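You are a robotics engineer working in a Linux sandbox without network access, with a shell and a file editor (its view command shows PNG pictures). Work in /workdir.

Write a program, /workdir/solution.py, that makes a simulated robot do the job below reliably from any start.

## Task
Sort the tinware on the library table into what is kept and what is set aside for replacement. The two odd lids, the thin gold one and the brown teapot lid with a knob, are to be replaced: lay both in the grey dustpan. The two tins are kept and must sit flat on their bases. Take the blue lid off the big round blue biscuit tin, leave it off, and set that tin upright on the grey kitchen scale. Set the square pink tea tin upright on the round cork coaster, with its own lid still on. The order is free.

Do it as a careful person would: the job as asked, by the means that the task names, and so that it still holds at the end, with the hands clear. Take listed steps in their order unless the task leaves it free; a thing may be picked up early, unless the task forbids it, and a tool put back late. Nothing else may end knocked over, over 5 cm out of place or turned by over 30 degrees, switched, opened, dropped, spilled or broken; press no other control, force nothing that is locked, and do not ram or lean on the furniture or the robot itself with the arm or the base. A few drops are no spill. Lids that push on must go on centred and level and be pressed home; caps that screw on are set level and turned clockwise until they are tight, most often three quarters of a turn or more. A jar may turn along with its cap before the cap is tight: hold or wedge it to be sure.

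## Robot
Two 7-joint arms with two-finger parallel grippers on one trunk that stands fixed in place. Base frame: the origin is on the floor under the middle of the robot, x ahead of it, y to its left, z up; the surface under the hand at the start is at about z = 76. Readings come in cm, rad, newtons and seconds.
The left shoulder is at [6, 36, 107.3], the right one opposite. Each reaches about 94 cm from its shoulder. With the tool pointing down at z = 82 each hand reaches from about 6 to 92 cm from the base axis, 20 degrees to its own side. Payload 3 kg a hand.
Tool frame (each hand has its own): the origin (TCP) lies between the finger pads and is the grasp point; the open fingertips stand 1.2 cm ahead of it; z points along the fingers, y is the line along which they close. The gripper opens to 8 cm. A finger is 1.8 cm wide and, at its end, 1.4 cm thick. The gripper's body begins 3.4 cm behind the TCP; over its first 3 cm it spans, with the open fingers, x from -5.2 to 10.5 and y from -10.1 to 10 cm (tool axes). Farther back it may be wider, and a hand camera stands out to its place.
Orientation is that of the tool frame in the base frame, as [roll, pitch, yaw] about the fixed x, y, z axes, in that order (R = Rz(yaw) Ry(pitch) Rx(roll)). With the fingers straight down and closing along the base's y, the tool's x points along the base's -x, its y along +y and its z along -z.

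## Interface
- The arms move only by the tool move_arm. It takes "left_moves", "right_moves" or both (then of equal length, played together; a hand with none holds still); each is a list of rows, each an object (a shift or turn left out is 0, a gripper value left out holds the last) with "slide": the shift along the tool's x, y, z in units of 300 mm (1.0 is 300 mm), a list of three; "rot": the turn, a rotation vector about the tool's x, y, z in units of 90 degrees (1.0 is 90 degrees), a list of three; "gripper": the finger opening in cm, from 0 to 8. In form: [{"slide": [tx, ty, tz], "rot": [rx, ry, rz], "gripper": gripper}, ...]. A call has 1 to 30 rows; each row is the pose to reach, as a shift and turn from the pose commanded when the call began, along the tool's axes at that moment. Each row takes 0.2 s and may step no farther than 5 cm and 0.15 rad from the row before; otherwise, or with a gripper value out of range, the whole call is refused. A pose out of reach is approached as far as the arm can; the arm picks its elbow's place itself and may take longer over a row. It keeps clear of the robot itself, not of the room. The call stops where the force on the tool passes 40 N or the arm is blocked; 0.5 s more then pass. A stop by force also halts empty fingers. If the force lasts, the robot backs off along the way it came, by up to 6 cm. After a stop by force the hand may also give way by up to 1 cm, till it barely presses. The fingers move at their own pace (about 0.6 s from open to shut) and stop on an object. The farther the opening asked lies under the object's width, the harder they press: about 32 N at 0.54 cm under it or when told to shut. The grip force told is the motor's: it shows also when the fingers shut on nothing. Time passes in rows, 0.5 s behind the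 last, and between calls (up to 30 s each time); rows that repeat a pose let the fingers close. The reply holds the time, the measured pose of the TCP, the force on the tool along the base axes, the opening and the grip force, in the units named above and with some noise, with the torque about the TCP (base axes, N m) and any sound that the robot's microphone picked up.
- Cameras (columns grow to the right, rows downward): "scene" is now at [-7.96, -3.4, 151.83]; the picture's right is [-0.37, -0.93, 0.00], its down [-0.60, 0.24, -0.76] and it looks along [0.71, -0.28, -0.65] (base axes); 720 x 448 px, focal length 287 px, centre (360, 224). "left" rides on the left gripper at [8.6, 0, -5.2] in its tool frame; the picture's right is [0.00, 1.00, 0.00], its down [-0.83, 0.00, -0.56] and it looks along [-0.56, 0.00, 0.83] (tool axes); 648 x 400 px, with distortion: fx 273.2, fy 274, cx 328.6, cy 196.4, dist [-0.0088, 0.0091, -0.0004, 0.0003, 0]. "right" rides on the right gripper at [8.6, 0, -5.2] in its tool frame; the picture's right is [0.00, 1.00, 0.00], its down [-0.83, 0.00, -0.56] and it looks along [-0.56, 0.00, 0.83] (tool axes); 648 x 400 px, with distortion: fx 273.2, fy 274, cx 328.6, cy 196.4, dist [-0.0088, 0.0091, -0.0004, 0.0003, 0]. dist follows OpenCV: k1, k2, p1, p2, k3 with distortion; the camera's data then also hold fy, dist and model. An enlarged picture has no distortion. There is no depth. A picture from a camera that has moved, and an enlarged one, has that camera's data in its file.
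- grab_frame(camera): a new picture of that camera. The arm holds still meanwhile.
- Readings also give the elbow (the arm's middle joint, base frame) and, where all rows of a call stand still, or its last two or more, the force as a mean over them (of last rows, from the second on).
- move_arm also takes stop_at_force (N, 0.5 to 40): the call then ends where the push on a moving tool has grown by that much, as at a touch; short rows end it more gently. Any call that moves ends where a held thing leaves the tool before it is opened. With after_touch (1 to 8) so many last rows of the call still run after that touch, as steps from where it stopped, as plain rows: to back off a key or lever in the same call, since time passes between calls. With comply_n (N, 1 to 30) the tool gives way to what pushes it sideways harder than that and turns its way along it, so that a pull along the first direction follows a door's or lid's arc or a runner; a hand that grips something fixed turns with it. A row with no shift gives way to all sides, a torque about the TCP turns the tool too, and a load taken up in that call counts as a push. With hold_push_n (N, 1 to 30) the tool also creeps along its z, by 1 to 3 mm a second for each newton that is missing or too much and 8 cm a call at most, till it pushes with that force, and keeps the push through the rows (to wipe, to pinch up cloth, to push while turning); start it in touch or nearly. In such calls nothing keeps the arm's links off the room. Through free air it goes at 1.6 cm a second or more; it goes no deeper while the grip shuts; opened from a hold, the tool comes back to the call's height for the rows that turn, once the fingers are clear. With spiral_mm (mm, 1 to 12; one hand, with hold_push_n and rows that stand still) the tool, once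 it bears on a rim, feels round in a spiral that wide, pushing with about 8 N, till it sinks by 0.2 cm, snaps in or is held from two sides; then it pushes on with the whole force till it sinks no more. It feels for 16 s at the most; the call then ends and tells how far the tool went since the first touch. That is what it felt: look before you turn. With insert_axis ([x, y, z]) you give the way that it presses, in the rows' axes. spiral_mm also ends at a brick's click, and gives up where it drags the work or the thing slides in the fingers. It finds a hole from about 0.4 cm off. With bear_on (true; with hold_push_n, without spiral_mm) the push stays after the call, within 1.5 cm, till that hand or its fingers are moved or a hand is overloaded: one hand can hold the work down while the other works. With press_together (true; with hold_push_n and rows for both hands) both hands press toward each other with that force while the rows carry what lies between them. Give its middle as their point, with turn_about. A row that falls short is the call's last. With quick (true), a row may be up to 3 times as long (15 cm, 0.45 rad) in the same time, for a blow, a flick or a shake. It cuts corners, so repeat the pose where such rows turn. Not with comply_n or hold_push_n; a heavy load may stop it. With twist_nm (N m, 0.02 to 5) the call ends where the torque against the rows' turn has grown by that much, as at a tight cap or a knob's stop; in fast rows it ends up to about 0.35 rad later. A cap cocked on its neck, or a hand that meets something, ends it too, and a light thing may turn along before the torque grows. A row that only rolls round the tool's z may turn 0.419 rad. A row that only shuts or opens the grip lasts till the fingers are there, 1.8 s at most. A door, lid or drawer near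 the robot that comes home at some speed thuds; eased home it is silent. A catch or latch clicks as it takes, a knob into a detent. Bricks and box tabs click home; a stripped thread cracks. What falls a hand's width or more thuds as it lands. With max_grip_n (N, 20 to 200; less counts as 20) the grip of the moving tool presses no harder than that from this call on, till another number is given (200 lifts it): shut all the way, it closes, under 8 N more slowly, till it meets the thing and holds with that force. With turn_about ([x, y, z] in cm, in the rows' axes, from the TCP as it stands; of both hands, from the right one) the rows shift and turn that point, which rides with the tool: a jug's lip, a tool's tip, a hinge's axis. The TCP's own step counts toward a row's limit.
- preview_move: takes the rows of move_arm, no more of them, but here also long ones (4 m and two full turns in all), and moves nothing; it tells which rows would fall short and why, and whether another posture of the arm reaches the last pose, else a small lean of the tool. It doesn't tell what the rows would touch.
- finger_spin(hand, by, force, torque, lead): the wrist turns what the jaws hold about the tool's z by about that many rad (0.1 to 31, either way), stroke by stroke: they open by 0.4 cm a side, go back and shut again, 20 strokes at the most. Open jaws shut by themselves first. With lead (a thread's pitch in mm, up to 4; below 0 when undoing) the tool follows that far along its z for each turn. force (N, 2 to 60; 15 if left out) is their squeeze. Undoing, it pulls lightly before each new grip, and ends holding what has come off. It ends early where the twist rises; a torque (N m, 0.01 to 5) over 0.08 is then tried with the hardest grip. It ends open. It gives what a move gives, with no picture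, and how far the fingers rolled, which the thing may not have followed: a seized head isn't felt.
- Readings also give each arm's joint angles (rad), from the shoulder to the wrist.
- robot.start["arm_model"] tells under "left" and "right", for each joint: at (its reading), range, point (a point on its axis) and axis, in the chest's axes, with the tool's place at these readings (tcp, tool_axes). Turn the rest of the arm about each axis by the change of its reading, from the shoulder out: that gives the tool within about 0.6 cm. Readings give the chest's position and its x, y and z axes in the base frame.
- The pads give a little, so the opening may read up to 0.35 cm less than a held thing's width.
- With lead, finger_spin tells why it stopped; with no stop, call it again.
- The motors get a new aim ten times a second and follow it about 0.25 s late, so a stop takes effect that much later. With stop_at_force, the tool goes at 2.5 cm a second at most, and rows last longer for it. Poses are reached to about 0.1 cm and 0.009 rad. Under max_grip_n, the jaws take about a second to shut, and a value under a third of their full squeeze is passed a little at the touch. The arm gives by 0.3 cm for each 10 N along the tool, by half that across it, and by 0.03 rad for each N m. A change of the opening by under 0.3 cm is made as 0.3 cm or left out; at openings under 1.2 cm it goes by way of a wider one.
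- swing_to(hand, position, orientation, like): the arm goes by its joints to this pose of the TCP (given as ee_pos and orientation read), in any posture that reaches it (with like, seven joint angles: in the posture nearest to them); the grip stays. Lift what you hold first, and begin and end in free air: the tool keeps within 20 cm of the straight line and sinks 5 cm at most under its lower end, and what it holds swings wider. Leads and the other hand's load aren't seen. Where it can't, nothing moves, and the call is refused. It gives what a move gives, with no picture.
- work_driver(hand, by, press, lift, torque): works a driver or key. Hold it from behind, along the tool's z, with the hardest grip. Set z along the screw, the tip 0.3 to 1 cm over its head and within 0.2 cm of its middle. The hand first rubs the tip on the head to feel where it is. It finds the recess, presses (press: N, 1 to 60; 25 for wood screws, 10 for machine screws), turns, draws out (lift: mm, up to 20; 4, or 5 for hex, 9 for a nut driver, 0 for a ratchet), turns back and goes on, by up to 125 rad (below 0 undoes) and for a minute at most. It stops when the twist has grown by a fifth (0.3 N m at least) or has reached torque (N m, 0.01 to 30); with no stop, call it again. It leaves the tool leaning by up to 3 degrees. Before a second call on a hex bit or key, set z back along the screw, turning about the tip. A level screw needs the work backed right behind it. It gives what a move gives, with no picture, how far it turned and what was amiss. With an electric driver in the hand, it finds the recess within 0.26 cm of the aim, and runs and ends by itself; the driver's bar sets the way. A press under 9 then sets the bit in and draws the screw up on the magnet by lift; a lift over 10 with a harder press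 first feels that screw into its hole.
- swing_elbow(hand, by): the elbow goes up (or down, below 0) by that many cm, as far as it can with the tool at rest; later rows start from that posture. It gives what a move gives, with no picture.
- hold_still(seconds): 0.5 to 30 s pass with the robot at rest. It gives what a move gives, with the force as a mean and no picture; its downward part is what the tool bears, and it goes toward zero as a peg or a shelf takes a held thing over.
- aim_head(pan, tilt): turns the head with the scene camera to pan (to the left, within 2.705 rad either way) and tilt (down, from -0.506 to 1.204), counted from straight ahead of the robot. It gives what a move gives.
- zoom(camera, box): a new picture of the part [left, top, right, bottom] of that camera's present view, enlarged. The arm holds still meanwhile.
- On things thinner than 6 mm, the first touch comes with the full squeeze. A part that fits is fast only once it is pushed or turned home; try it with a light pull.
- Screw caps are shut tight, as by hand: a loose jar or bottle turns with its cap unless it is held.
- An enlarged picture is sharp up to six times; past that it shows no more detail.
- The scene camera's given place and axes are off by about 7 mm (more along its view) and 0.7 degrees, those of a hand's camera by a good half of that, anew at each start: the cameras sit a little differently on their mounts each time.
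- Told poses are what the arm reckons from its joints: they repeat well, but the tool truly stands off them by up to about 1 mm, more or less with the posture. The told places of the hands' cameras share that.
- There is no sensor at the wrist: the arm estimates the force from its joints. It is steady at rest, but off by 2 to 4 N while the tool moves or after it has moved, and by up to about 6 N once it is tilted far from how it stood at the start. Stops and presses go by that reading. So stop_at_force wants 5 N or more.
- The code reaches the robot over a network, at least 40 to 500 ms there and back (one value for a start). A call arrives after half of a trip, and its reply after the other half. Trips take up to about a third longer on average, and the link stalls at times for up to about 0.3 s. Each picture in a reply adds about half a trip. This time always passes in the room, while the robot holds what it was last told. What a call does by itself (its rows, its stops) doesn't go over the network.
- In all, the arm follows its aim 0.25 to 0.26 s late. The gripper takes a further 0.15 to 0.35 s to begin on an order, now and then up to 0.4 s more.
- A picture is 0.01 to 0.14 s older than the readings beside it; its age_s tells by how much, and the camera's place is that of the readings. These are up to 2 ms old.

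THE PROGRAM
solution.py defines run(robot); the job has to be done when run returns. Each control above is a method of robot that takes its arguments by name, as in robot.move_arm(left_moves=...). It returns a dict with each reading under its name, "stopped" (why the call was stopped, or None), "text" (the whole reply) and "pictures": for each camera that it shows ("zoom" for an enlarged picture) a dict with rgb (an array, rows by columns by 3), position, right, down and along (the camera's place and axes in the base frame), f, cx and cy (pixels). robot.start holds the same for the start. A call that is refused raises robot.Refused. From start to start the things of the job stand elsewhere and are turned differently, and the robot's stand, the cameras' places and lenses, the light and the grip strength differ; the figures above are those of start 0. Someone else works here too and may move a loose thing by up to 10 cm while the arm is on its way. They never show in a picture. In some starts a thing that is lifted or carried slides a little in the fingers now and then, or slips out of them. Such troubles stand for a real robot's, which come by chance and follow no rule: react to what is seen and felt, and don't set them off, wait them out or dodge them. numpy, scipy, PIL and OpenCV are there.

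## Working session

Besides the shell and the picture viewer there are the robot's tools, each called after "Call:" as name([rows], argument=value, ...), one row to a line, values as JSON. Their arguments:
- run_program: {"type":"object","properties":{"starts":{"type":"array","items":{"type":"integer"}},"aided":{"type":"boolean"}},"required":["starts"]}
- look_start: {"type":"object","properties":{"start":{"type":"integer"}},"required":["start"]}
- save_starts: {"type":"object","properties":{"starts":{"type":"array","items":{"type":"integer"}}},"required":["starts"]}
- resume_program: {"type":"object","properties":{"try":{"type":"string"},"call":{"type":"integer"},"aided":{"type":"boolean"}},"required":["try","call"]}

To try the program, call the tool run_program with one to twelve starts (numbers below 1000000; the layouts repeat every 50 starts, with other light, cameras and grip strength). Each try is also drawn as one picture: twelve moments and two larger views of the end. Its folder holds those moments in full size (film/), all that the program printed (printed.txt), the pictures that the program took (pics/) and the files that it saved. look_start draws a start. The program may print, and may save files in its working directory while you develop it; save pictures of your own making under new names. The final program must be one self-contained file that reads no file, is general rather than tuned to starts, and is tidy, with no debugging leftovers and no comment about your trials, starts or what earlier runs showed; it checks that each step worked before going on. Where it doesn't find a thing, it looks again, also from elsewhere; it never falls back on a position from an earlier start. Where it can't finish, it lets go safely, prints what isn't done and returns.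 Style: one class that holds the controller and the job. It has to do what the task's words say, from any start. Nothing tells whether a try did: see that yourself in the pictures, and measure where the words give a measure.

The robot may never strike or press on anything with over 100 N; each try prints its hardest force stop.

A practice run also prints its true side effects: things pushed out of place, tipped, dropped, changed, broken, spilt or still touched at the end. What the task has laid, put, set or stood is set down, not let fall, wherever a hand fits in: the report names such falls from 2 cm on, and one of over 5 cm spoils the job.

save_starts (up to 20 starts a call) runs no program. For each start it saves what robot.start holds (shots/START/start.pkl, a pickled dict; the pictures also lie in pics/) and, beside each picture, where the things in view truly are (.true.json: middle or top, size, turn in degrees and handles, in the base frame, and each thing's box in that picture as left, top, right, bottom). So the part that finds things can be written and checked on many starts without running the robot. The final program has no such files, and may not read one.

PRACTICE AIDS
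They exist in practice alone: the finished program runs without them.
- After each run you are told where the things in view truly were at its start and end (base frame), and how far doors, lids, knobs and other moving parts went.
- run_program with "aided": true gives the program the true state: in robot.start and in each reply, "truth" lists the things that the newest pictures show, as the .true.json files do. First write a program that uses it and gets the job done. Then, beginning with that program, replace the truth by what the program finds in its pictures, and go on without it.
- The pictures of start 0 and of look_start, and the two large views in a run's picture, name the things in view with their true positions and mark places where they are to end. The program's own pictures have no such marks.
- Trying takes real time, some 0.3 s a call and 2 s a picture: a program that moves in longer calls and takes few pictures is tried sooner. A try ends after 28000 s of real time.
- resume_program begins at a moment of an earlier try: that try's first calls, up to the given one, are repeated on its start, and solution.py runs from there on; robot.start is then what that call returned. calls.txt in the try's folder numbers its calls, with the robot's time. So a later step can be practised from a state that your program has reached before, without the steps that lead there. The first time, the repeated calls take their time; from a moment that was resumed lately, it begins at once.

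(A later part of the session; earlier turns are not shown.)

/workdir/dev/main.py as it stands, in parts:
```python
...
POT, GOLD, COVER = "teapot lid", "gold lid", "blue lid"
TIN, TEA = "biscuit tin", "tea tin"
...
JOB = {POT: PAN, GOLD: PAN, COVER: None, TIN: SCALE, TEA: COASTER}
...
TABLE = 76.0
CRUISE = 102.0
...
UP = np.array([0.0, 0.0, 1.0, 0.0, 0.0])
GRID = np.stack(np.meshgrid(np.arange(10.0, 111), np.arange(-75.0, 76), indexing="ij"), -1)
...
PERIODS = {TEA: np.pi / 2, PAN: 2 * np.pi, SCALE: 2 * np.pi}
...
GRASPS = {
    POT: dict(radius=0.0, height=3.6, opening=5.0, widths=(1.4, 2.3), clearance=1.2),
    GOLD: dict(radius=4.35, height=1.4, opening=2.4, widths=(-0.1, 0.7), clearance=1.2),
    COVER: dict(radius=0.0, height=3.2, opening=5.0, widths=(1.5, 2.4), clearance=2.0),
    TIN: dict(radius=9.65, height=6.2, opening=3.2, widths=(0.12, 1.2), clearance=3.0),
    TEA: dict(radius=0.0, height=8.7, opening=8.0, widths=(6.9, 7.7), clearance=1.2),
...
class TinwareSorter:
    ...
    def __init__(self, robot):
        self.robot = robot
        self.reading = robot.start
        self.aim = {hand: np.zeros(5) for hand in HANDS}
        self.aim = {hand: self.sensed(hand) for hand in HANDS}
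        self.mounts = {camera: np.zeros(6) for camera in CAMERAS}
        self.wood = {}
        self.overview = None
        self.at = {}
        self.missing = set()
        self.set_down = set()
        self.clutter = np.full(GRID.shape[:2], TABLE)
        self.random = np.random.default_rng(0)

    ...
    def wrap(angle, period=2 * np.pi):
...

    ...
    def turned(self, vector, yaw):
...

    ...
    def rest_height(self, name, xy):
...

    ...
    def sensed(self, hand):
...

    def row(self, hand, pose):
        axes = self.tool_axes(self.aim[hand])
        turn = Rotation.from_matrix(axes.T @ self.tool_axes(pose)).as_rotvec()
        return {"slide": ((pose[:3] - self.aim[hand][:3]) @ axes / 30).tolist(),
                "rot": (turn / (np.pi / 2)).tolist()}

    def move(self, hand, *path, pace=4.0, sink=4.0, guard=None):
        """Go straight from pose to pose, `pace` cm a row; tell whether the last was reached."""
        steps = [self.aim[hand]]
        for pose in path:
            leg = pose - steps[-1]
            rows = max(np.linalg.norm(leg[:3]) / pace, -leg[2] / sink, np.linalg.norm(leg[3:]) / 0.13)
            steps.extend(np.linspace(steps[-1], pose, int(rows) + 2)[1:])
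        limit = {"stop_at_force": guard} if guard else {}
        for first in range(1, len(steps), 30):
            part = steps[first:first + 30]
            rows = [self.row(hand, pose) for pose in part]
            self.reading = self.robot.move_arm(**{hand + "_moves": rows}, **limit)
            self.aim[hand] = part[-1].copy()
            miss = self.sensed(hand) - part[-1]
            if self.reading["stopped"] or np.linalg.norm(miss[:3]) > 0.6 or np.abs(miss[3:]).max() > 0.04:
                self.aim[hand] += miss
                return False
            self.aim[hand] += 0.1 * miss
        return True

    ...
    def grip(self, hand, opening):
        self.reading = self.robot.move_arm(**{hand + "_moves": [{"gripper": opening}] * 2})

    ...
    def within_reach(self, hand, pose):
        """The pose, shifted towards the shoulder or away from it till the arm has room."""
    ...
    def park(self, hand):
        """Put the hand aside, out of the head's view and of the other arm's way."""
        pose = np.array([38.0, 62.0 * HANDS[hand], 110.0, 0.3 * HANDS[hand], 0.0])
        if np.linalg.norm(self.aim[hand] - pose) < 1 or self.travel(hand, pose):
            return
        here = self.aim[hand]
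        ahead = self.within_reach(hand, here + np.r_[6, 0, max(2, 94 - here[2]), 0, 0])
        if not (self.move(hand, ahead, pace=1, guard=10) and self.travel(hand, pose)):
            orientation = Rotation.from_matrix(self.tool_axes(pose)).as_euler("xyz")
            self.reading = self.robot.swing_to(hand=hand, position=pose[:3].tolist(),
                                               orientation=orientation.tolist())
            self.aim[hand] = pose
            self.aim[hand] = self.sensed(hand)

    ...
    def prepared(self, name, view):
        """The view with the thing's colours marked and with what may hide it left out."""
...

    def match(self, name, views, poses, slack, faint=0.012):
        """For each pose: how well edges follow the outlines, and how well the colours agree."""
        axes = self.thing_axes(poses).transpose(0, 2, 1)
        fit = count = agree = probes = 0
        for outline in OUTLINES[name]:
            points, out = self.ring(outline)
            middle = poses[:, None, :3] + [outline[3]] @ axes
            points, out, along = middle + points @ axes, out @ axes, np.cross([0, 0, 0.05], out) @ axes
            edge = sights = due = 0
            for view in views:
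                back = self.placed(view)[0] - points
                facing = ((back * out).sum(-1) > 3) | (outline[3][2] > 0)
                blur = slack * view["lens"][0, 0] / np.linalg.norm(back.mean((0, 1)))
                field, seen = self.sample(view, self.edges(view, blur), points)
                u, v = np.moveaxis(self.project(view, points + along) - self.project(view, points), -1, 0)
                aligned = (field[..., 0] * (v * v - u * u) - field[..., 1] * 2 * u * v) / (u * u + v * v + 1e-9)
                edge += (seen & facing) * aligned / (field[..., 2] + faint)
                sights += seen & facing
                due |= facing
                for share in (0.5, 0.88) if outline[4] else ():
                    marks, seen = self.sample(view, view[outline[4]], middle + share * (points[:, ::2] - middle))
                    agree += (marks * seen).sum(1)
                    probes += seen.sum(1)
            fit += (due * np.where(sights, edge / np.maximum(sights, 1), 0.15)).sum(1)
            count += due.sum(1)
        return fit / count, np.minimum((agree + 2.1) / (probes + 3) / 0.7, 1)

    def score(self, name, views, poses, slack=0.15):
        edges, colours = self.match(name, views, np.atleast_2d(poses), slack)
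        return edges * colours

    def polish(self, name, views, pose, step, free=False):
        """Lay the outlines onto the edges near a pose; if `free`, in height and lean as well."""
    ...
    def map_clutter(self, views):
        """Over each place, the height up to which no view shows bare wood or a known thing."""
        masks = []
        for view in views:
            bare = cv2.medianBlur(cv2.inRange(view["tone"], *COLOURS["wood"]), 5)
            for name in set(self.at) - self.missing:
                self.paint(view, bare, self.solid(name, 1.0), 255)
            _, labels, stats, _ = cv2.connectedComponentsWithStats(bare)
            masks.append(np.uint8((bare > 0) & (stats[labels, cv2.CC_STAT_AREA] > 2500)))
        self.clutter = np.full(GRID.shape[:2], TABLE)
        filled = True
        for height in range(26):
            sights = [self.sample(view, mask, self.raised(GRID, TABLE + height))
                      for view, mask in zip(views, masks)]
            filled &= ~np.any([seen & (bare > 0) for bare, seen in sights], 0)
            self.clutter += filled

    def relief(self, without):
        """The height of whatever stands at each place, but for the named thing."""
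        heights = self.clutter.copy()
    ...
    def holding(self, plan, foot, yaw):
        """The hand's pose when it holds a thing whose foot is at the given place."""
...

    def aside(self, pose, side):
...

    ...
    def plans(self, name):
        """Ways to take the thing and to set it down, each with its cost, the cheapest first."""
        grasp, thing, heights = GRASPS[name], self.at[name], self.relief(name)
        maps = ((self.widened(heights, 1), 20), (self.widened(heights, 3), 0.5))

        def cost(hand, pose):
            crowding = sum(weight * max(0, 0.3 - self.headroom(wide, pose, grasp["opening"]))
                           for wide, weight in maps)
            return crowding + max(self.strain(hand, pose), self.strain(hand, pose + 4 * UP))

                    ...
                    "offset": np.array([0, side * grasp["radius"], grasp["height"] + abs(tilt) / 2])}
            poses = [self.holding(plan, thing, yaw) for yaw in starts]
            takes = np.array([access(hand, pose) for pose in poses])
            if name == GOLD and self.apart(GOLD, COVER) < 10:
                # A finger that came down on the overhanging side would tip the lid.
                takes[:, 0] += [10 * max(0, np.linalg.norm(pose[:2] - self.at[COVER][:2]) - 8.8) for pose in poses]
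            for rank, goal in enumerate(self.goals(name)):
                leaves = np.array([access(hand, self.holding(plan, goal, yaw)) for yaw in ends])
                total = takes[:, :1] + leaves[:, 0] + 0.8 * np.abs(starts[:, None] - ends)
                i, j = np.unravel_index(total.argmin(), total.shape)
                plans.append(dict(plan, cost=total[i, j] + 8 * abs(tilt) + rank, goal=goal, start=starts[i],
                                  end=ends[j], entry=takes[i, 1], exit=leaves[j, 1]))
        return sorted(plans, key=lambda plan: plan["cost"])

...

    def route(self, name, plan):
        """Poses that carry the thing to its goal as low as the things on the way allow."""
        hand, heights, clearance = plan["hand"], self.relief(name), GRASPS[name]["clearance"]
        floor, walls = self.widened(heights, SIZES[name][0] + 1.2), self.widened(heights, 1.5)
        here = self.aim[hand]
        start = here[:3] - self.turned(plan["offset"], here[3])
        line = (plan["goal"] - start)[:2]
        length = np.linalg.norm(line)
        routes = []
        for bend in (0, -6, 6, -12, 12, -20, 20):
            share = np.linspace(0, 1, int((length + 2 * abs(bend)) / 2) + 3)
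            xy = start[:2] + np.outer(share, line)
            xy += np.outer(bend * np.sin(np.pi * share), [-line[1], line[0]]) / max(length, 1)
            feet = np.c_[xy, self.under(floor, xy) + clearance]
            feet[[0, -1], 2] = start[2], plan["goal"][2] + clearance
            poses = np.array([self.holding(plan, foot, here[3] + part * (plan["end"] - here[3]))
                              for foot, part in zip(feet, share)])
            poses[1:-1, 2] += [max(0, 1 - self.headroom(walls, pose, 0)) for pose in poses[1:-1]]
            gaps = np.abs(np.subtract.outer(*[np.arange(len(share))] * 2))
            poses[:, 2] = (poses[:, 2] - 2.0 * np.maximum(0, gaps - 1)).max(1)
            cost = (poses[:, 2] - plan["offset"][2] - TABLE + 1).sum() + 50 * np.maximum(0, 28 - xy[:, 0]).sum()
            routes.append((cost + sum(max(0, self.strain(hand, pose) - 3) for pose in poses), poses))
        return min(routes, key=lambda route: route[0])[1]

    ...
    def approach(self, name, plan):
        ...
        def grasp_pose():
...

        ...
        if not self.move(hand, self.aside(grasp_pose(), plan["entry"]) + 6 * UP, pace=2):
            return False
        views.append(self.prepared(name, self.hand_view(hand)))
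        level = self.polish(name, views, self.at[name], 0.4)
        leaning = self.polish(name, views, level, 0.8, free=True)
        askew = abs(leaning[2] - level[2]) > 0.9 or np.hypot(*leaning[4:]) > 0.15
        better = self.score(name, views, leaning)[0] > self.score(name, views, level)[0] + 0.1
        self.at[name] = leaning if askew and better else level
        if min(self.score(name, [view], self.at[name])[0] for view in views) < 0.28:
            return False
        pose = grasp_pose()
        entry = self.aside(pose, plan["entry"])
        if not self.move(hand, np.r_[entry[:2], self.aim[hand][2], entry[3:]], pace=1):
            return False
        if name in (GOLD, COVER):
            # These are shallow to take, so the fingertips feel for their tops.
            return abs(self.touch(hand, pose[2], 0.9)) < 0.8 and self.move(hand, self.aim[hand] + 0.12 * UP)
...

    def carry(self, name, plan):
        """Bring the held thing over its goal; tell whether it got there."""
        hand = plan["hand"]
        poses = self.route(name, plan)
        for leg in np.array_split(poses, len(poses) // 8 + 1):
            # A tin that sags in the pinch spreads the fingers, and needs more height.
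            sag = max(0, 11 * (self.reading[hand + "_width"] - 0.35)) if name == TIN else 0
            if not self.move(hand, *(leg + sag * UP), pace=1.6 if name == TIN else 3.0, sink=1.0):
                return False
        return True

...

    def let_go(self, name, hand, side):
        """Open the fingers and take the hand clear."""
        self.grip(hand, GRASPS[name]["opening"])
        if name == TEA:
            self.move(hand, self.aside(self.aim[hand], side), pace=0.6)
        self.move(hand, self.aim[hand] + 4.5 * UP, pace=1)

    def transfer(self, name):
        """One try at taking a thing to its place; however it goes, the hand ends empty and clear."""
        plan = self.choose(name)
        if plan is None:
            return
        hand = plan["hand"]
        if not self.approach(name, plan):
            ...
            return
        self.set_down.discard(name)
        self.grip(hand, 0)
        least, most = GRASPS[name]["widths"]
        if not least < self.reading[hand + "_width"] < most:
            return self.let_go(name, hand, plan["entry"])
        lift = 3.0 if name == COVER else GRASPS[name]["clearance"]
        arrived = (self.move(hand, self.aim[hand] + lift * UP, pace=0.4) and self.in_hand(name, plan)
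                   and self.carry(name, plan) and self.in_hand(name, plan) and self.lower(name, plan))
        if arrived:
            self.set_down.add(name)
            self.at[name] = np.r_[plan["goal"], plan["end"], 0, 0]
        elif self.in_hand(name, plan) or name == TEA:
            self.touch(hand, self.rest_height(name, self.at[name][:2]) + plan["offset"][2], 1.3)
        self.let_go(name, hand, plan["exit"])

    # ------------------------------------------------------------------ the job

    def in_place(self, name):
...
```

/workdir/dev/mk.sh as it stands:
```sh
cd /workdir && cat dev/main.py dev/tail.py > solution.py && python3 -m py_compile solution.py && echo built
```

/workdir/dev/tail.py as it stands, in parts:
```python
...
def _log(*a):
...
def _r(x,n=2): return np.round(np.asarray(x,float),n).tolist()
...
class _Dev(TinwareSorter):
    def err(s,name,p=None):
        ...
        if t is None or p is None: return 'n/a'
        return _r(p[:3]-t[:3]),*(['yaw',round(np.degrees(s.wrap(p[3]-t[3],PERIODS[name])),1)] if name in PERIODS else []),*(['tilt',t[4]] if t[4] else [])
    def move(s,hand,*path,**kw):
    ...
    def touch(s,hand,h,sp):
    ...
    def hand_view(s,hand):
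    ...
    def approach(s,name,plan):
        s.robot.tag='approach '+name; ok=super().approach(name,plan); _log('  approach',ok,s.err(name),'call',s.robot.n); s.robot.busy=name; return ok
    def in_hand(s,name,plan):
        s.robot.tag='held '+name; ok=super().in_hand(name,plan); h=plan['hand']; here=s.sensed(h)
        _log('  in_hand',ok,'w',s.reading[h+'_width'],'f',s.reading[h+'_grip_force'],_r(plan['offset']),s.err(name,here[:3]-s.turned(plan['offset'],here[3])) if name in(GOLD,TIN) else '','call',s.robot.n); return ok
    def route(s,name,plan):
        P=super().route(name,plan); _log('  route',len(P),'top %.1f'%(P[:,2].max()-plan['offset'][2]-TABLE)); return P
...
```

View /workdir/dev/o.png

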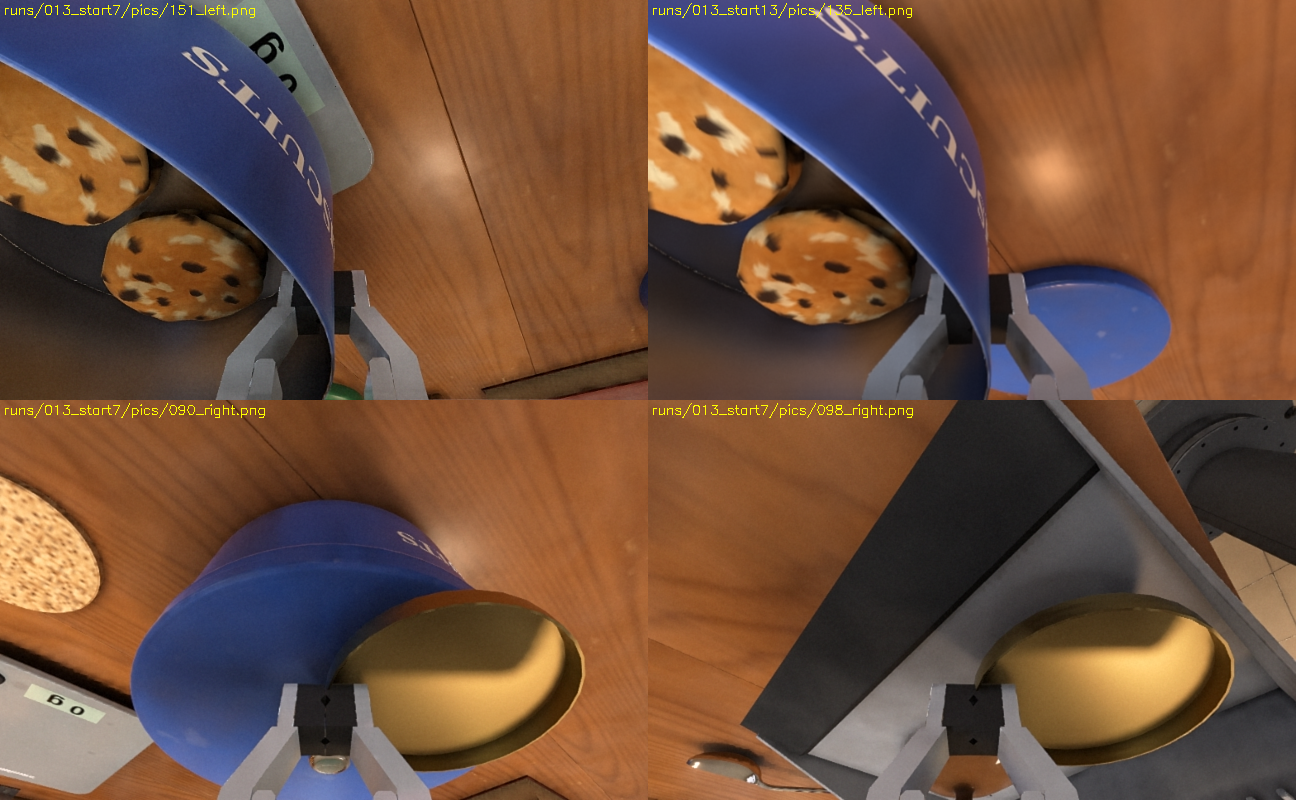

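```bash
cd /workdir && python3 - <<'E'
p='dev/main.py'; s=open(p).read()
def rep(a,b):
    global s
    assert s.count(a)==1,(s.count(a),a)
    s=s.replace(a,b)
rep('''        self.set_down = set()
''','''        self.set_down = set()
        self.tried = {name: [] for name in JOB}
''')
rep('''    def row(self, hand, pose):''','''    def order(self, control, **arguments):
        """Give the arms an order and keep its readings; tell whether it was taken."""
        try:
            self.reading = control(**arguments)
        except self.robot.Refused:
            return False
        return True

    def row(self, hand, pose):''')
rep('''            self.reading = self.robot.move_arm(**{hand + "_moves": rows}, **limit)
''','''            if not self.order(self.robot.move_arm, **{hand + "_moves": rows}, **limit):
                return False
''')
rep('''        self.reading = self.robot.move_arm(**{hand + "_moves": [{"gripper": opening}] * 2})''',
'''        self.order(self.robot.move_arm, **{hand + "_moves": [{"gripper": opening}] * 2})''')
rep('''            self.reading = self.robot.swing_to(hand=hand, position=pose[:3].tolist(),
                                               orientation=orientation.tolist())
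            self.aim[hand] = pose
''','''            if self.order(self.robot.swing_to, hand=hand, position=pose[:3].tolist(),
                          orientation=orientation.tolist()):
                self.aim[hand] = pose
''')
rep('''    def match(self, name, views, poses, slack, faint=0.012):
        """For each pose: how well edges follow the outlines, and how well the colours agree."""''',
'''    def match(self, name, views, poses, slack, faint=0.012, doubt=1.0):
        """For each pose: how well edges follow the outlines, and how well the colours agree.

        Edges weaker than `faint` count less, and `doubt` is the weight of the parts out of sight.
        """''')
rep('''            fit += (due * np.where(sights, edge / np.maximum(sights, 1), 0.15)).sum(1)
            count += due.sum(1)
''','''            weights = due * np.where(sights, 1, doubt)
            fit += (weights * np.where(sights, edge / np.maximum(sights, 1), 0.15)).sum(1)
            count += weights.sum(1)
''')
rep('''    def score(self, name, views, poses, slack=0.15):
        edges, colours = self.match(name, views, np.atleast_2d(poses), slack)
        return edges * colours
''','''    def score(self, name, views, poses, slack=0.15, doubt=1.0):
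        edges, colours = self.match(name, views, np.atleast_2d(poses), slack, doubt=doubt)
        return edges * colours

    def shows(self, name, view, pose):
        """Whether a close view, which may take in only a part of the thing, bears out its pose."""
        return self.score(name, [view], pose, doubt=0.1)[0] > 0.3
''')
rep('''            self.clutter += filled
''','''            self.clutter += filled
        # In front of the table there is no wood either, but nothing stands there.
        self.clutter = np.where(GRID[..., 0] < 33, np.minimum(self.clutter, TABLE + 0.2), self.clutter)
''')
a=s.index('                total = takes[:, :1]'); b=s.index('    def route(self')
s=s[:a]+'''                plans += [dict(plan, goal=goal, start=start, end=end, entry=take[1], exit=leave[1],
                               cost=take[0] + leave[0] + 0.8 * abs(end - start) + 8 * abs(tilt) + rank)
                          for start, take in zip(starts, takes) for end, leave in zip(ends, leaves)]
        return plans

    def choose(self, name):
        """The cheapest plan that the arm can follow and that differs from those tried, or None."""
        def cost(plan):
            return plan["cost"] + sum(0.5 + 2 * (abs(plan[key] - old[key]) < 0.4) for key in ("start", "end")
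                                      for old in self.tried[name] if old["hand"] == plan["hand"])

        plans = self.plans(name)
        for _ in range(12):
            plan = min(plans, key=cost)
            self.tried[name].append(plan)
            if self.feasible(name, plan):
                return plan
        return None

    def feasible(self, name, plan):
        hand = plan["hand"]
        take = self.holding(plan, self.at[name], plan["start"])
        leave = self.holding(plan, plan["goal"], plan["end"])
        entry, exit_ = self.aside(take, plan["entry"]), self.aside(leave, plan["exit"])
        above = [self.within_reach(hand, np.r_[pose[:2], CRUISE, pose[3:]])
                 for pose in ((self.aim[hand] + entry) / 2, entry, (take + leave) / 2, exit_)]
        rows = [self.row(hand, pose) for pose in (*above[:2], entry, take, above[2] - 12 * UP, leave, exit_, above[3])]
        try:
            return "short" not in self.robot.preview_move(**{hand + "_moves": rows})["text"]
        except self.robot.Refused:
            return False

'''+s[b:]
rep('''"""Ways to take the thing and to set it down, each with its cost, the cheapest first."""''','''"""Ways to take the thing and to set it down, each with its cost."""''')
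a=s.index('        if min(self.score(name, [view], self.at[name])[0] for view in views) < 0.28:'); b=s.index('    def carry(self')
s=s[:a]+'''        if not all(self.shows(name, view, self.at[name]) for view in views):
            return False
        pose = grasp_pose()
        entry = self.aside(pose, plan["entry"])
        if not self.move(hand, np.r_[entry[:2], self.aim[hand][2], entry[3:]], pace=1):
            return False
        if name in (GOLD, COVER):
            # These are shallow to take, so the fingertips feel for their tops.
            down = abs(self.touch(hand, pose[2], 0.9)) < 0.8 and self.move(hand, self.aim[hand] + 0.12 * UP)
        else:
            down = self.move(hand, entry, pace=0.4, guard=7)
        if not down or not self.shows(name, self.prepared(name, self.hand_view(hand)), self.at[name]):
            return False
        return name != TEA or self.move(hand, pose, pace=0.4, guard=7)

    def gripping(self, name, hand):
        least, most = GRASPS[name]["widths"]
        return least < self.reading[hand + "_width"] < most

    def in_hand(self, name, plan):
        """Tell whether the thing is held, and note in the plan how it hangs in the fingers."""
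        hand, radius = plan["hand"], GRASPS[name]["radius"]
        if not self.gripping(name, hand):
            return False
        here = self.sensed(hand)
        self.at[name] = np.r_[here[:3] - self.turned(plan["offset"], here[3]), here[3], 0, 0]
        if not radius:
            return True
        # What is pinched by its wall can swing round the fingers.
        view = self.prepared(name, self.hand_view(hand))
        pose = self.polish(name, [view], self.at[name], 0.7, free=name == GOLD)
        if not self.shows(name, view, pose):
            return name == TIN
        offset = self.turned(here[:3] - pose[:3], -here[3])[:2]
        plan["offset"] = np.r_[radius * offset / np.linalg.norm(offset), plan["offset"][2]]
        return True

'''+s[b:]
rep('''pace=1.6 if name == TIN else 3.0, sink=1.0''','''pace=1.5 if name in (TIN, TEA) else 2.5, sink=1.0''')
a=s.index('        self.set_down.discard(name)'); b=s.index('    # ------------------------------------------------------------------ the job')
s=s[:a]+'''        self.set_down.discard(name)
        back = dict(plan, goal=self.at[name][:3].copy(), end=self.aim[hand][3], exit=plan["entry"])
        self.grip(hand, 0)
        if not self.gripping(name, hand):
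            self.let_go(name, back)
            return
        self.move(hand, self.aim[hand] + (3.0 if name == COVER else GRASPS[name]["clearance"]) * UP, pace=0.4)
        if self.deliver(name, plan):
            self.set_down.add(name)
        elif not self.deliver(name, back):
            if name == TEA or self.in_hand(name, back):
                self.touch(hand, self.rest_height(name, self.at[name][:2]) + back["offset"][2], 1.3)
            self.let_go(name, back)

'''+s[b:]
a=s.index('    def let_go(self'); b=s.index('    def transfer(self')
s=s[:a]+'''    def let_go(self, name, plan):
        """Open the fingers and take the hand clear."""
        hand = plan["hand"]
        self.grip(hand, GRASPS[name]["opening"])
        if name == TEA:
            self.move(hand, self.aside(self.aim[hand], plan["exit"]), pace=0.6)
        self.move(hand, self.aim[hand] + 4.5 * UP, pace=1)

    def deliver(self, name, plan):
        """Carry the held thing to the plan's goal and leave it there; tell whether that worked."""
        if not all(step(name, plan) for step in (self.in_hand, self.carry, self.in_hand, self.lower)):
            return False
        self.at[name] = np.r_[plan["goal"], plan["end"], 0, 0]
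        self.let_go(name, plan)
        return True

'''+s[b:]
open(p,'w').write(s)

p='dev/tail.py'; s=open(p).read()
rep('''    def route(s,name,plan):''','''    def shows(s,name,view,pose):
        sc=s.score(name,[view],pose,doubt=0.1)[0]; s.sh=getattr(s,'sh',[])+['%.2f'%sc]; return super().shows(name,view,pose)
    def seen(s):
        r=' '.join(getattr(s,'sh',[])); s.sh=[]; return 'shows '+r if r else ''
    def route(s,name,plan):''')
rep("_log('  approach',ok,s.err(name),","_log('  approach',ok,s.err(name),s.seen(),")
rep("if name in(GOLD,TIN) else '',","if name in(GOLD,TIN) else '',s.seen(),")
rep("['tilt',t[4]]","['tilt',float(t[4])]"); rep("round(np.degrees(s.wrap(p[3]-t[3],PERIODS[name])),1)","_r(np.degrees(s.wrap(p[3]-t[3],PERIODS[name])),1)")
rep("s.busy=name; return ok","s.busy=name; return ok") if False else None
open(p,'w').write(s)
E
sh dev/mk.sh
```

```text
built
```

Call:
run_program(starts=[1,2,5,9,14,16], aided=true)

```text
start 1: the program ran to its end; ended at 289 s after 145 calls; force stops 0; side effects: none; picture: runs/014_start1/film.png
truly, at the start (base frame, cm): wax tin lid middle [50.2, 19.0, 85.2], turned -90.0 degrees; dustpan top [39.8, -36.6, 76.5], turned 96.0 degrees; teapot lid middle [64.6, -11.6, 78.0], turned -113.0 degrees; biscuit tin middle [57.0, 20.0, 80.2], turned -90.0 degrees; kitchen scale pan top [89.8, 9.0, 77.8], turned -90.0 degrees; tea tin middle [34.2, 12.1, 81.6], turned 64.0 degrees; coaster middle [59.8, 2.0, 76.3], turned -77.0 degrees; mug middle [69.0, -26.0, 80.7], turned -70.0 degrees; teaspoon middle [59.0, -37.0, 76.7], turned -85.0 degrees; lid middle [57.0, 20.0, 84.8], turned -90.0 degrees; mug middle [74.0, -40.0, 80.7], turned -120.0 degrees; kettle switch middle [81.7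, -28.1, 79.8], turned to 0.0 degrees (shut 0.0, open 14.0); dustpan middle [40.2, -40.4, 79.2], turned 96.0 degrees; kettle lid middle [92.4, -25.6, 97.5], turned to -0.0 degrees (shut 0.0, open 82.0); milk jug middle [85.0, -11.0, 81.0], turned 90.0 degrees; kettle middle [91.6, -28.3, 87.4], turned -105.0 degrees
truly, at the end (base frame, cm): wax tin lid middle [34.4, -36.6, 76.8], turned -91.0 degrees; dustpan top [39.8, -36.6, 76.5], turned 96.0 degrees; teapot lid middle [44.6, -35.5, 78.4], turned -98.0 degrees; biscuit tin middle [89.9, 9.4, 82.0], turned -94.0 degrees; kitchen scale pan top [89.8, 9.0, 77.8], turned -90.0 degrees; tea tin middle [60.0, 1.4, 82.2], turned 53.0 degrees; coaster middle [59.8, 2.0, 76.3], turned -77.0 degrees; lid middle [50.9, 44.0, 77.7], turned -90.0 degrees; dustpan middle [40.2, -40.4, 79.2], turned 96.0 degrees; water jug middle [68.0, -79.0, 86.5], turned 70.0 degrees; book middle [66.0, -58.0, 77.5], turned -179.0 degrees; book middle [67.0, 66.0, 77.5], turned 38.0 degrees
truly, parts that move: kettle switch turns from 0 (shut) to 14 (open) degrees: 0 at the start, 0 to 0 on the way, 0 at the end; kettle lid turns from 0 (shut) to 82 (open) degrees: -0 at the start, -0 to -0 on the way, -0 at the end; kitchen scale tare button slides from 0 (shut) to 2 (open) mm: -0 at the start, -0 to -0 on the way, -0 at the end; middle table drawer slides from 0 (shut) to 281 (open) mm: 0 at the start, 0 to 0 on the way, 0 at the end; right table drawer slides from 0 (shut) to 281 (open) mm: 0 at the start, 0 to 0 on the way, 0 at the end; left table drawer slides from 0 (shut) to 281 (open) mm: 0 at the start, 0 to 0 on the way, 0 at the end
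The tinware is sorted.

start 2: the program ran to its end; ended at 501 s after 243 calls; force stops 2, the hardest at 47 N; side effects: scale was pushed out of place; picture: runs/014_start2/film.png
truly, at the start (base frame, cm): wax tin lid middle [50.2, 9.0, 85.2], turned -90.0 degrees; dustpan top [42.0, -37.0, 76.5], turned -90.0 degrees; teapot lid middle [68.9, -19.7, 78.0], turned 111.0 degrees; biscuit tin middle [57.0, 10.0, 80.2], turned -90.0 degrees; kitchen scale pan top [89.8, -1.0, 77.8], turned -90.0 degrees; tea tin middle [36.5, 7.3, 81.6], turned -162.0 degrees; coaster middle [65.1, -7.2, 76.3], turned -179.0 degrees; lid middle [57.0, 10.0, 84.8], turned -90.0 degrees; mug middle [69.0, -36.0, 80.7], turned -70.0 degrees; lid middle [36.5, 7.3, 86.7], turned -162.0 degrees; kettle lid middle [92.4, -35.6, 97.5], turned to -0.0 degrees (shut 0.0, open 82.0); mug middle [74.0, -50.0, 80.7], turned -120.0 degrees; teaspoon middle [59.0, -47.0, 76.7], turned -85.0 degrees; kettle switch middle [81.7, -38.1, 79.8], turned to 0.0 degrees (shut 0.0, open 14.0); dustpan middle [42.0, -33.2, 79.2], turned -90.0 degrees; milk jug middle [85.0, -21.0, 81.0], turned 90.0 degrees
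truly, at the end (base frame, cm): wax tin lid middle [35.7, -41.1, 76.8], turned -88.0 degrees; dustpan top [42.1, -37.2, 76.5], turned -89.0 degrees; teapot lid middle [47.0, -37.6, 78.4], turned 156.0 degrees; biscuit tin middle [55.8, 9.4, 80.2], turned -98.0 degrees; kitchen scale pan top [99.8, -4.0, 77.8], turned -103.0 degrees; tea tin middle [65.4, -8.1, 82.2], turned -165.0 degrees; coaster middle [65.2, -8.1, 76.3], turned 177.0 degrees; dustpan middle [42.0, -33.4, 79.2], turned -89.0 degrees; teaspoon middle [59.0, -47.0, 76.7], turned -85.0 degrees; book middle [66.0, -68.0, 77.5], turned -179.0 degrees; book middle [67.0, 56.0, 77.5], turned 38.0 degrees; lid middle [51.1, 34.0, 77.7], turned -90.0 degrees
truly, parts that move: kettle lid turns from 0 (shut) to 82 (open) degrees: -0 at the start, -0 to -0 on the way, -0 at the end; kettle switch turns from 0 (shut) to 14 (open) degrees: 0 at the start, 0 to 0 on the way, 0 at the end; kitchen scale tare button slides from 0 (shut) to 2 (open) mm: -0 at the start, -0 to -0 on the way, -0 at the end; middle table drawer slides from 0 (shut) to 281 (open) mm: 0 at the start, 0 to 0 on the way, 0 at the end; right table drawer slides from 0 (shut) to 281 (open) mm: 0 at the start, 0 to 0 on the way, 0 at the end; left table drawer slides from 0 (shut) to 281 (open) mm: 0 at the start, 0 to 0 on the way, 0 at the end
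Not done: the biscuit tin is not in its place on the scale

start 5: the program ran to its end; ended at 287 s after 143 calls; force stops 0; side effects: none; picture: runs/014_start5/film.png
truly, at the start (base frame, cm): wax tin lid middle [45.2, 19.0, 85.2], turned -90.0 degrees; dustpan top [36.5, -24.1, 76.5], turned -93.0 degrees; teapot lid middle [60.7, -12.0, 78.0], turned 19.0 degrees; biscuit tin middle [52.0, 20.0, 80.2], turned -90.0 degrees; kitchen scale pan top [84.8, 9.0, 77.8], turned -90.0 degrees; tea tin middle [32.9, 14.3, 81.6], turned 27.0 degrees; coaster middle [60.6, -0.1, 76.3], turned 93.0 degrees; kettle lid middle [87.4, -25.6, 97.5], turned to -0.0 degrees (shut 0.0, open 82.0); mug middle [64.0, -26.0, 80.7], turned -70.0 degrees; milk jug middle [80.0, -11.0, 81.0], turned 90.0 degrees; kettle switch middle [76.7, -28.1, 79.8], turned to 0.0 degrees (shut 0.0, open 14.0); kettle middle [86.6, -28.3, 87.4], turned -105.0 degrees; lid middle [52.0, 20.0, 84.8], turned -90.0 degrees; mug middle [69.0, -40.0, 80.7], turned -120.0 degrees; kitchen scale tare button middle [74.4, 3.5, 77.9], slid to -0.0 (shut 0.0, open 0.2); kettle base middle [87.5, -25.3, 77.1], turned -105.0 degrees
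truly, at the end (base frame, cm): wax tin lid middle [31.1, -23.2, 76.8], turned -90.0 degrees; dustpan top [36.5, -24.1, 76.5], turned -93.0 degrees; teapot lid middle [41.3, -24.6, 78.4], turned 47.0 degrees; biscuit tin middle [84.2, 8.8, 82.0], turned -69.0 degrees; kitchen scale pan top [84.8, 9.0, 77.8], turned -90.0 degrees; tea tin middle [60.7, -0.1, 82.2], turned 30.0 degrees; coaster middle [60.6, -0.1, 76.3], turned 93.0 degrees; lid middle [46.0, 44.0, 77.7], turned -89.0 degrees; water jug middle [63.0, -79.0, 86.5], turned 70.0 degrees; book middle [61.0, -58.0, 77.5], turned -179.0 degrees; book middle [62.0, 66.0, 77.5], turned 38.0 degrees; teaspoon middle [54.0, -37.0, 76.7], turned -85.0 degrees
truly, parts that move: kettle lid turns from 0 (shut) to 82 (open) degrees: -0 at the start, -0 to -0 on the way, -0 at the end; kettle switch turns from 0 (shut) to 14 (open) degrees: 0 at the start, 0 to 0 on the way, 0 at the end; kitchen scale tare button slides from 0 (shut) to 2 (open) mm: -0 at the start, -0 to -0 on the way, -0 at the end; middle table drawer slides from 0 (shut) to 281 (open) mm: 0 at the start, 0 to 0 on the way, 0 at the end; right table drawer slides from 0 (shut) to 281 (open) mm: 0 at the start, 0 to 0 on the way, 0 at the end; left table drawer slides from 0 (shut) to 281 (open) mm: 0 at the start, 0 to 0 on the way, 0 at the end
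The tinware is sorted.

start 9: the program ran to its end; ended at 362 s after 166 calls; force stops 0; side effects: none; picture: runs/014_start9/film.png
truly, at the start (base frame, cm): wax tin lid middle [45.2, 14.0, 85.2], turned -90.0 degrees; dustpan top [37.0, -32.0, 76.5], turned -90.0 degrees; teapot lid middle [58.0, -17.0, 78.0], turned -90.0 degrees; biscuit tin middle [52.0, 15.0, 80.2], turned -90.0 degrees; kitchen scale pan top [84.8, 4.0, 77.8], turned -90.0 degrees; tea tin middle [45.2, -3.0, 81.6], turned 24.0 degrees; coaster middle [59.2, -6.1, 76.3], turned 180.0 degrees; lid middle [52.0, 15.0, 84.8], turned -90.0 degrees; lid middle [45.2, -3.0, 86.7], turned 24.0 degrees; mug middle [64.0, -31.0, 80.7], turned -70.0 degrees; dustpan middle [37.0, -28.2, 79.2], turned -90.0 degrees; teaspoon middle [54.0, -42.0, 76.7], turned -85.0 degrees; kettle lid middle [87.4, -30.6, 97.5], turned to -0.0 degrees (shut 0.0, open 82.0); mug middle [69.0, -45.0, 80.7], turned -120.0 degrees; kettle switch middle [76.7, -33.1, 79.8], turned to 0.0 degrees (shut 0.0, open 14.0); milk jug middle [80.0, -16.0, 81.0], turned 90.0 degrees
truly, at the end (base frame, cm): wax tin lid middle [41.8, -32.4, 76.8], turned -156.0 degrees; dustpan top [37.0, -32.0, 76.5], turned -90.0 degrees; teapot lid middle [31.9, -32.5, 78.4], turned -60.0 degrees; biscuit tin middle [84.9, 4.2, 82.0], turned -85.0 degrees; tea tin middle [59.3, -6.2, 82.2], turned 30.0 degrees; coaster middle [59.2, -6.1, 76.3], turned 180.0 degrees; book middle [61.0, -63.0, 77.5], turned -179.0 degrees; book middle [62.0, 61.0, 77.5], turned 38.0 degrees; lid middle [46.1, 39.1, 77.7], turned -89.0 degrees; teaspoon middle [54.0, -42.0, 76.7], turned -85.0 degrees; water jug middle [63.0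, -84.0, 86.5], turned 70.0 degrees; dustpan middle [37.0, -28.2, 79.2], turned -90.0 degrees; right table drawer middle [41.1, -58.3, 65.3], slid to 0.0 (shut 0.0, open 28.1)
truly, parts that move: kettle lid turns from 0 (shut) to 82 (open) degrees: -0 at the start, -0 to -0 on the way, -0 at the end; kettle switch turns from 0 (shut) to 14 (open) degrees: 0 at the start, 0 to 0 on the way, 0 at the end; right table drawer slides from 0 (shut) to 281 (open) mm: 0 at the start, 0 to 0 on the way, 0 at the end; kitchen scale tare button slides from 0 (shut) to 2 (open) mm: -0 at the start, -0 to -0 on the way, -0 at the end; middle table drawer slides from 0 (shut) to 281 (open) mm: 0 at the start, 0 to 0 on the way, 0 at the end; left table drawer slides from 0 (shut) to 281 (open) mm: 0 at the start, 0 to 0 on the way, 0 at the end
The tinware is sorted.

start 14: the program ran to its end; ended at 323 s after 159 calls; force stops 0; side effects: none; picture: runs/014_start14/film.png
truly, at the start (base frame, cm): wax tin lid middle [45.2, 9.0, 85.2], turned -90.0 degrees; dustpan top [37.0, -37.0, 76.5], turned -90.0 degrees; teapot lid middle [64.7, -21.9, 78.0], turned 95.0 degrees; biscuit tin middle [52.0, 10.0, 80.2], turned -90.0 degrees; kitchen scale pan top [84.8, -1.0, 77.8], turned -90.0 degrees; tea tin middle [34.4, -4.4, 81.6], turned -107.0 degrees; coaster middle [57.0, -9.0, 76.3], turned 76.0 degrees; lid middle [52.0, 10.0, 84.8], turned -90.0 degrees; mug middle [64.0, -36.0, 80.7], turned -70.0 degrees; kettle lid middle [87.4, -35.6, 97.5], turned to -0.0 degrees (shut 0.0, open 82.0); kettle switch middle [76.7, -38.1, 79.8], turned to 0.0 degrees (shut 0.0, open 14.0); milk jug middle [80.0, -21.0, 81.0], turned 90.0 degrees; mug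 middle [69.0, -50.0, 80.7], turned -120.0 degrees; kettle middle [86.6, -38.3, 87.4], turned -105.0 degrees; lid middle [34.4, -4.4, 86.7], turned -107.0 degrees; teaspoon middle [54.0, -47.0, 76.7], turned -85.0 degrees
truly, at the end (base frame, cm): wax tin lid middle [31.7, -37.1, 76.8], turned -121.0 degrees; dustpan top [37.0, -37.0, 76.5], turned -90.0 degrees; teapot lid middle [43.3, -40.2, 78.4], turned -154.0 degrees; biscuit tin middle [84.6, -0.6, 82.0], turned -56.0 degrees; tea tin middle [57.1, -8.9, 82.2], turned -105.0 degrees; coaster middle [57.0, -9.0, 76.3], turned 76.0 degrees; teaspoon middle [54.0, -47.0, 76.7], turned -85.0 degrees; book middle [61.0, -68.0, 77.5], turned -179.0 degrees; book middle [62.0, 56.0, 77.5], turned 38.0 degrees; dustpan middle [37.0, -33.2, 79.2], turned -90.0 degrees; lid middle [45.8, 34.1, 77.7], turned -89.0 degrees; right table drawer middle [41.1, -63.3, 65.3], slid to 0.0 (shut 0.0, open 28.1); water jug middle [63.0, -89.0, 86.5], turned 70.0 degrees
truly, parts that move: kettle lid turns from 0 (shut) to 82 (open) degrees: -0 at the start, -0 to -0 on the way, -0 at the end; kettle switch turns from 0 (shut) to 14 (open) degrees: 0 at the start, 0 to 0 on the way, 0 at the end; kitchen scale tare button slides from 0 (shut) to 2 (open) mm: -0 at the start, -0 to -0 on the way, -0 at the end; right table drawer slides from 0 (shut) to 281 (open) mm: 0 at the start, 0 to 0 on the way, 0 at the end; middle table drawer slides from 0 (shut) to 281 (open) mm: 0 at the start, 0 to 0 on the way, 0 at the end; left table drawer slides from 0 (shut) to 281 (open) mm: 0 at the start, 0 to 0 on the way, 0 at the end
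The tinware is sorted.

start 16: the program ran to its end; ended at 290 s after 143 calls; force stops 0; side effects: none; picture: runs/014_start16/film.png
truly, at the start (base frame, cm): wax tin lid middle [50.2, 9.0, 85.2], turned -90.0 degrees; dustpan top [39.4, -33.9, 76.5], turned 91.0 degrees; teapot lid middle [66.9, -20.6, 78.0], turned -166.0 degrees; biscuit tin middle [57.0, 10.0, 80.2], turned -90.0 degrees; kitchen scale pan top [89.8, -1.0, 77.8], turned -90.0 degrees; tea tin middle [37.7, -8.6, 81.6], turned -100.0 degrees; coaster middle [65.5, -7.3, 76.3], turned 180.0 degrees; lid middle [57.0, 10.0, 84.8], turned -90.0 degrees; lid middle [37.7, -8.6, 86.7], turned -100.0 degrees; mug middle [69.0, -36.0, 80.7], turned -70.0 degrees; dustpan middle [39.5, -37.7, 79.2], turned 91.0 degrees; kettle lid middle [92.4, -35.6, 97.5], turned to -0.0 degrees (shut 0.0, open 82.0); teaspoon middle [59.0, -47.0, 76.7], turned -85.0 degrees; kitchen scale tare button middle [79.4, -6.5, 77.9], slid to -0.0 (shut 0.0, open 0.2); milk jug middle [85.0, -21.0, 81.0], turned 90.0 degrees; kettle switch middle [81.7, -38.1, 79.8], turned to 0.0 degrees (shut 0.0, open 14.0)
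truly, at the end (base frame, cm): wax tin lid middle [33.6, -33.5, 76.8], turned -91.0 degrees; dustpan top [39.4, -33.9, 76.5], turned 91.0 degrees; teapot lid middle [43.8, -33.1, 78.4], turned -121.0 degrees; biscuit tin middle [88.6, 0.7, 82.0], turned -94.0 degrees; tea tin middle [65.6, -7.6, 82.2], turned -105.0 degrees; coaster middle [65.5, -7.3, 76.3], turned 180.0 degrees; teaspoon middle [59.0, -47.0, 76.7], turned -85.0 degrees; dustpan middle [39.5, -37.7, 79.2], turned 91.0 degrees; book middle [66.0, -68.0, 77.5], turned -179.0 degrees; book middle [67.0, 56.0, 77.5], turned 38.0 degrees; lid middle [50.9, 33.9, 77.7], turned -90.0 degrees
truly, parts that move: kettle lid turns from 0 (shut) to 82 (open) degrees: -0 at the start, -0 to -0 on the way, -0 at the end; kitchen scale tare button slides from 0 (shut) to 2 (open) mm: -0 at the start, -0 to -0 on the way, -0 at the end; kettle switch turns from 0 (shut) to 14 (open) degrees: 0 at the start, 0 to 0 on the way, 0 at the end; middle table drawer slides from 0 (shut) to 281 (open) mm: 0 at the start, 0 to 0 on the way, 0 at the end; right table drawer slides from 0 (shut) to 281 (open) mm: 0 at the start, 0 to 0 on the way, 0 at the end; left table drawer slides from 0 (shut) to 281 (open) mm: 0 at the start, 0 to 0 on the way, 0 at the end
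The tinware is sorted.
```

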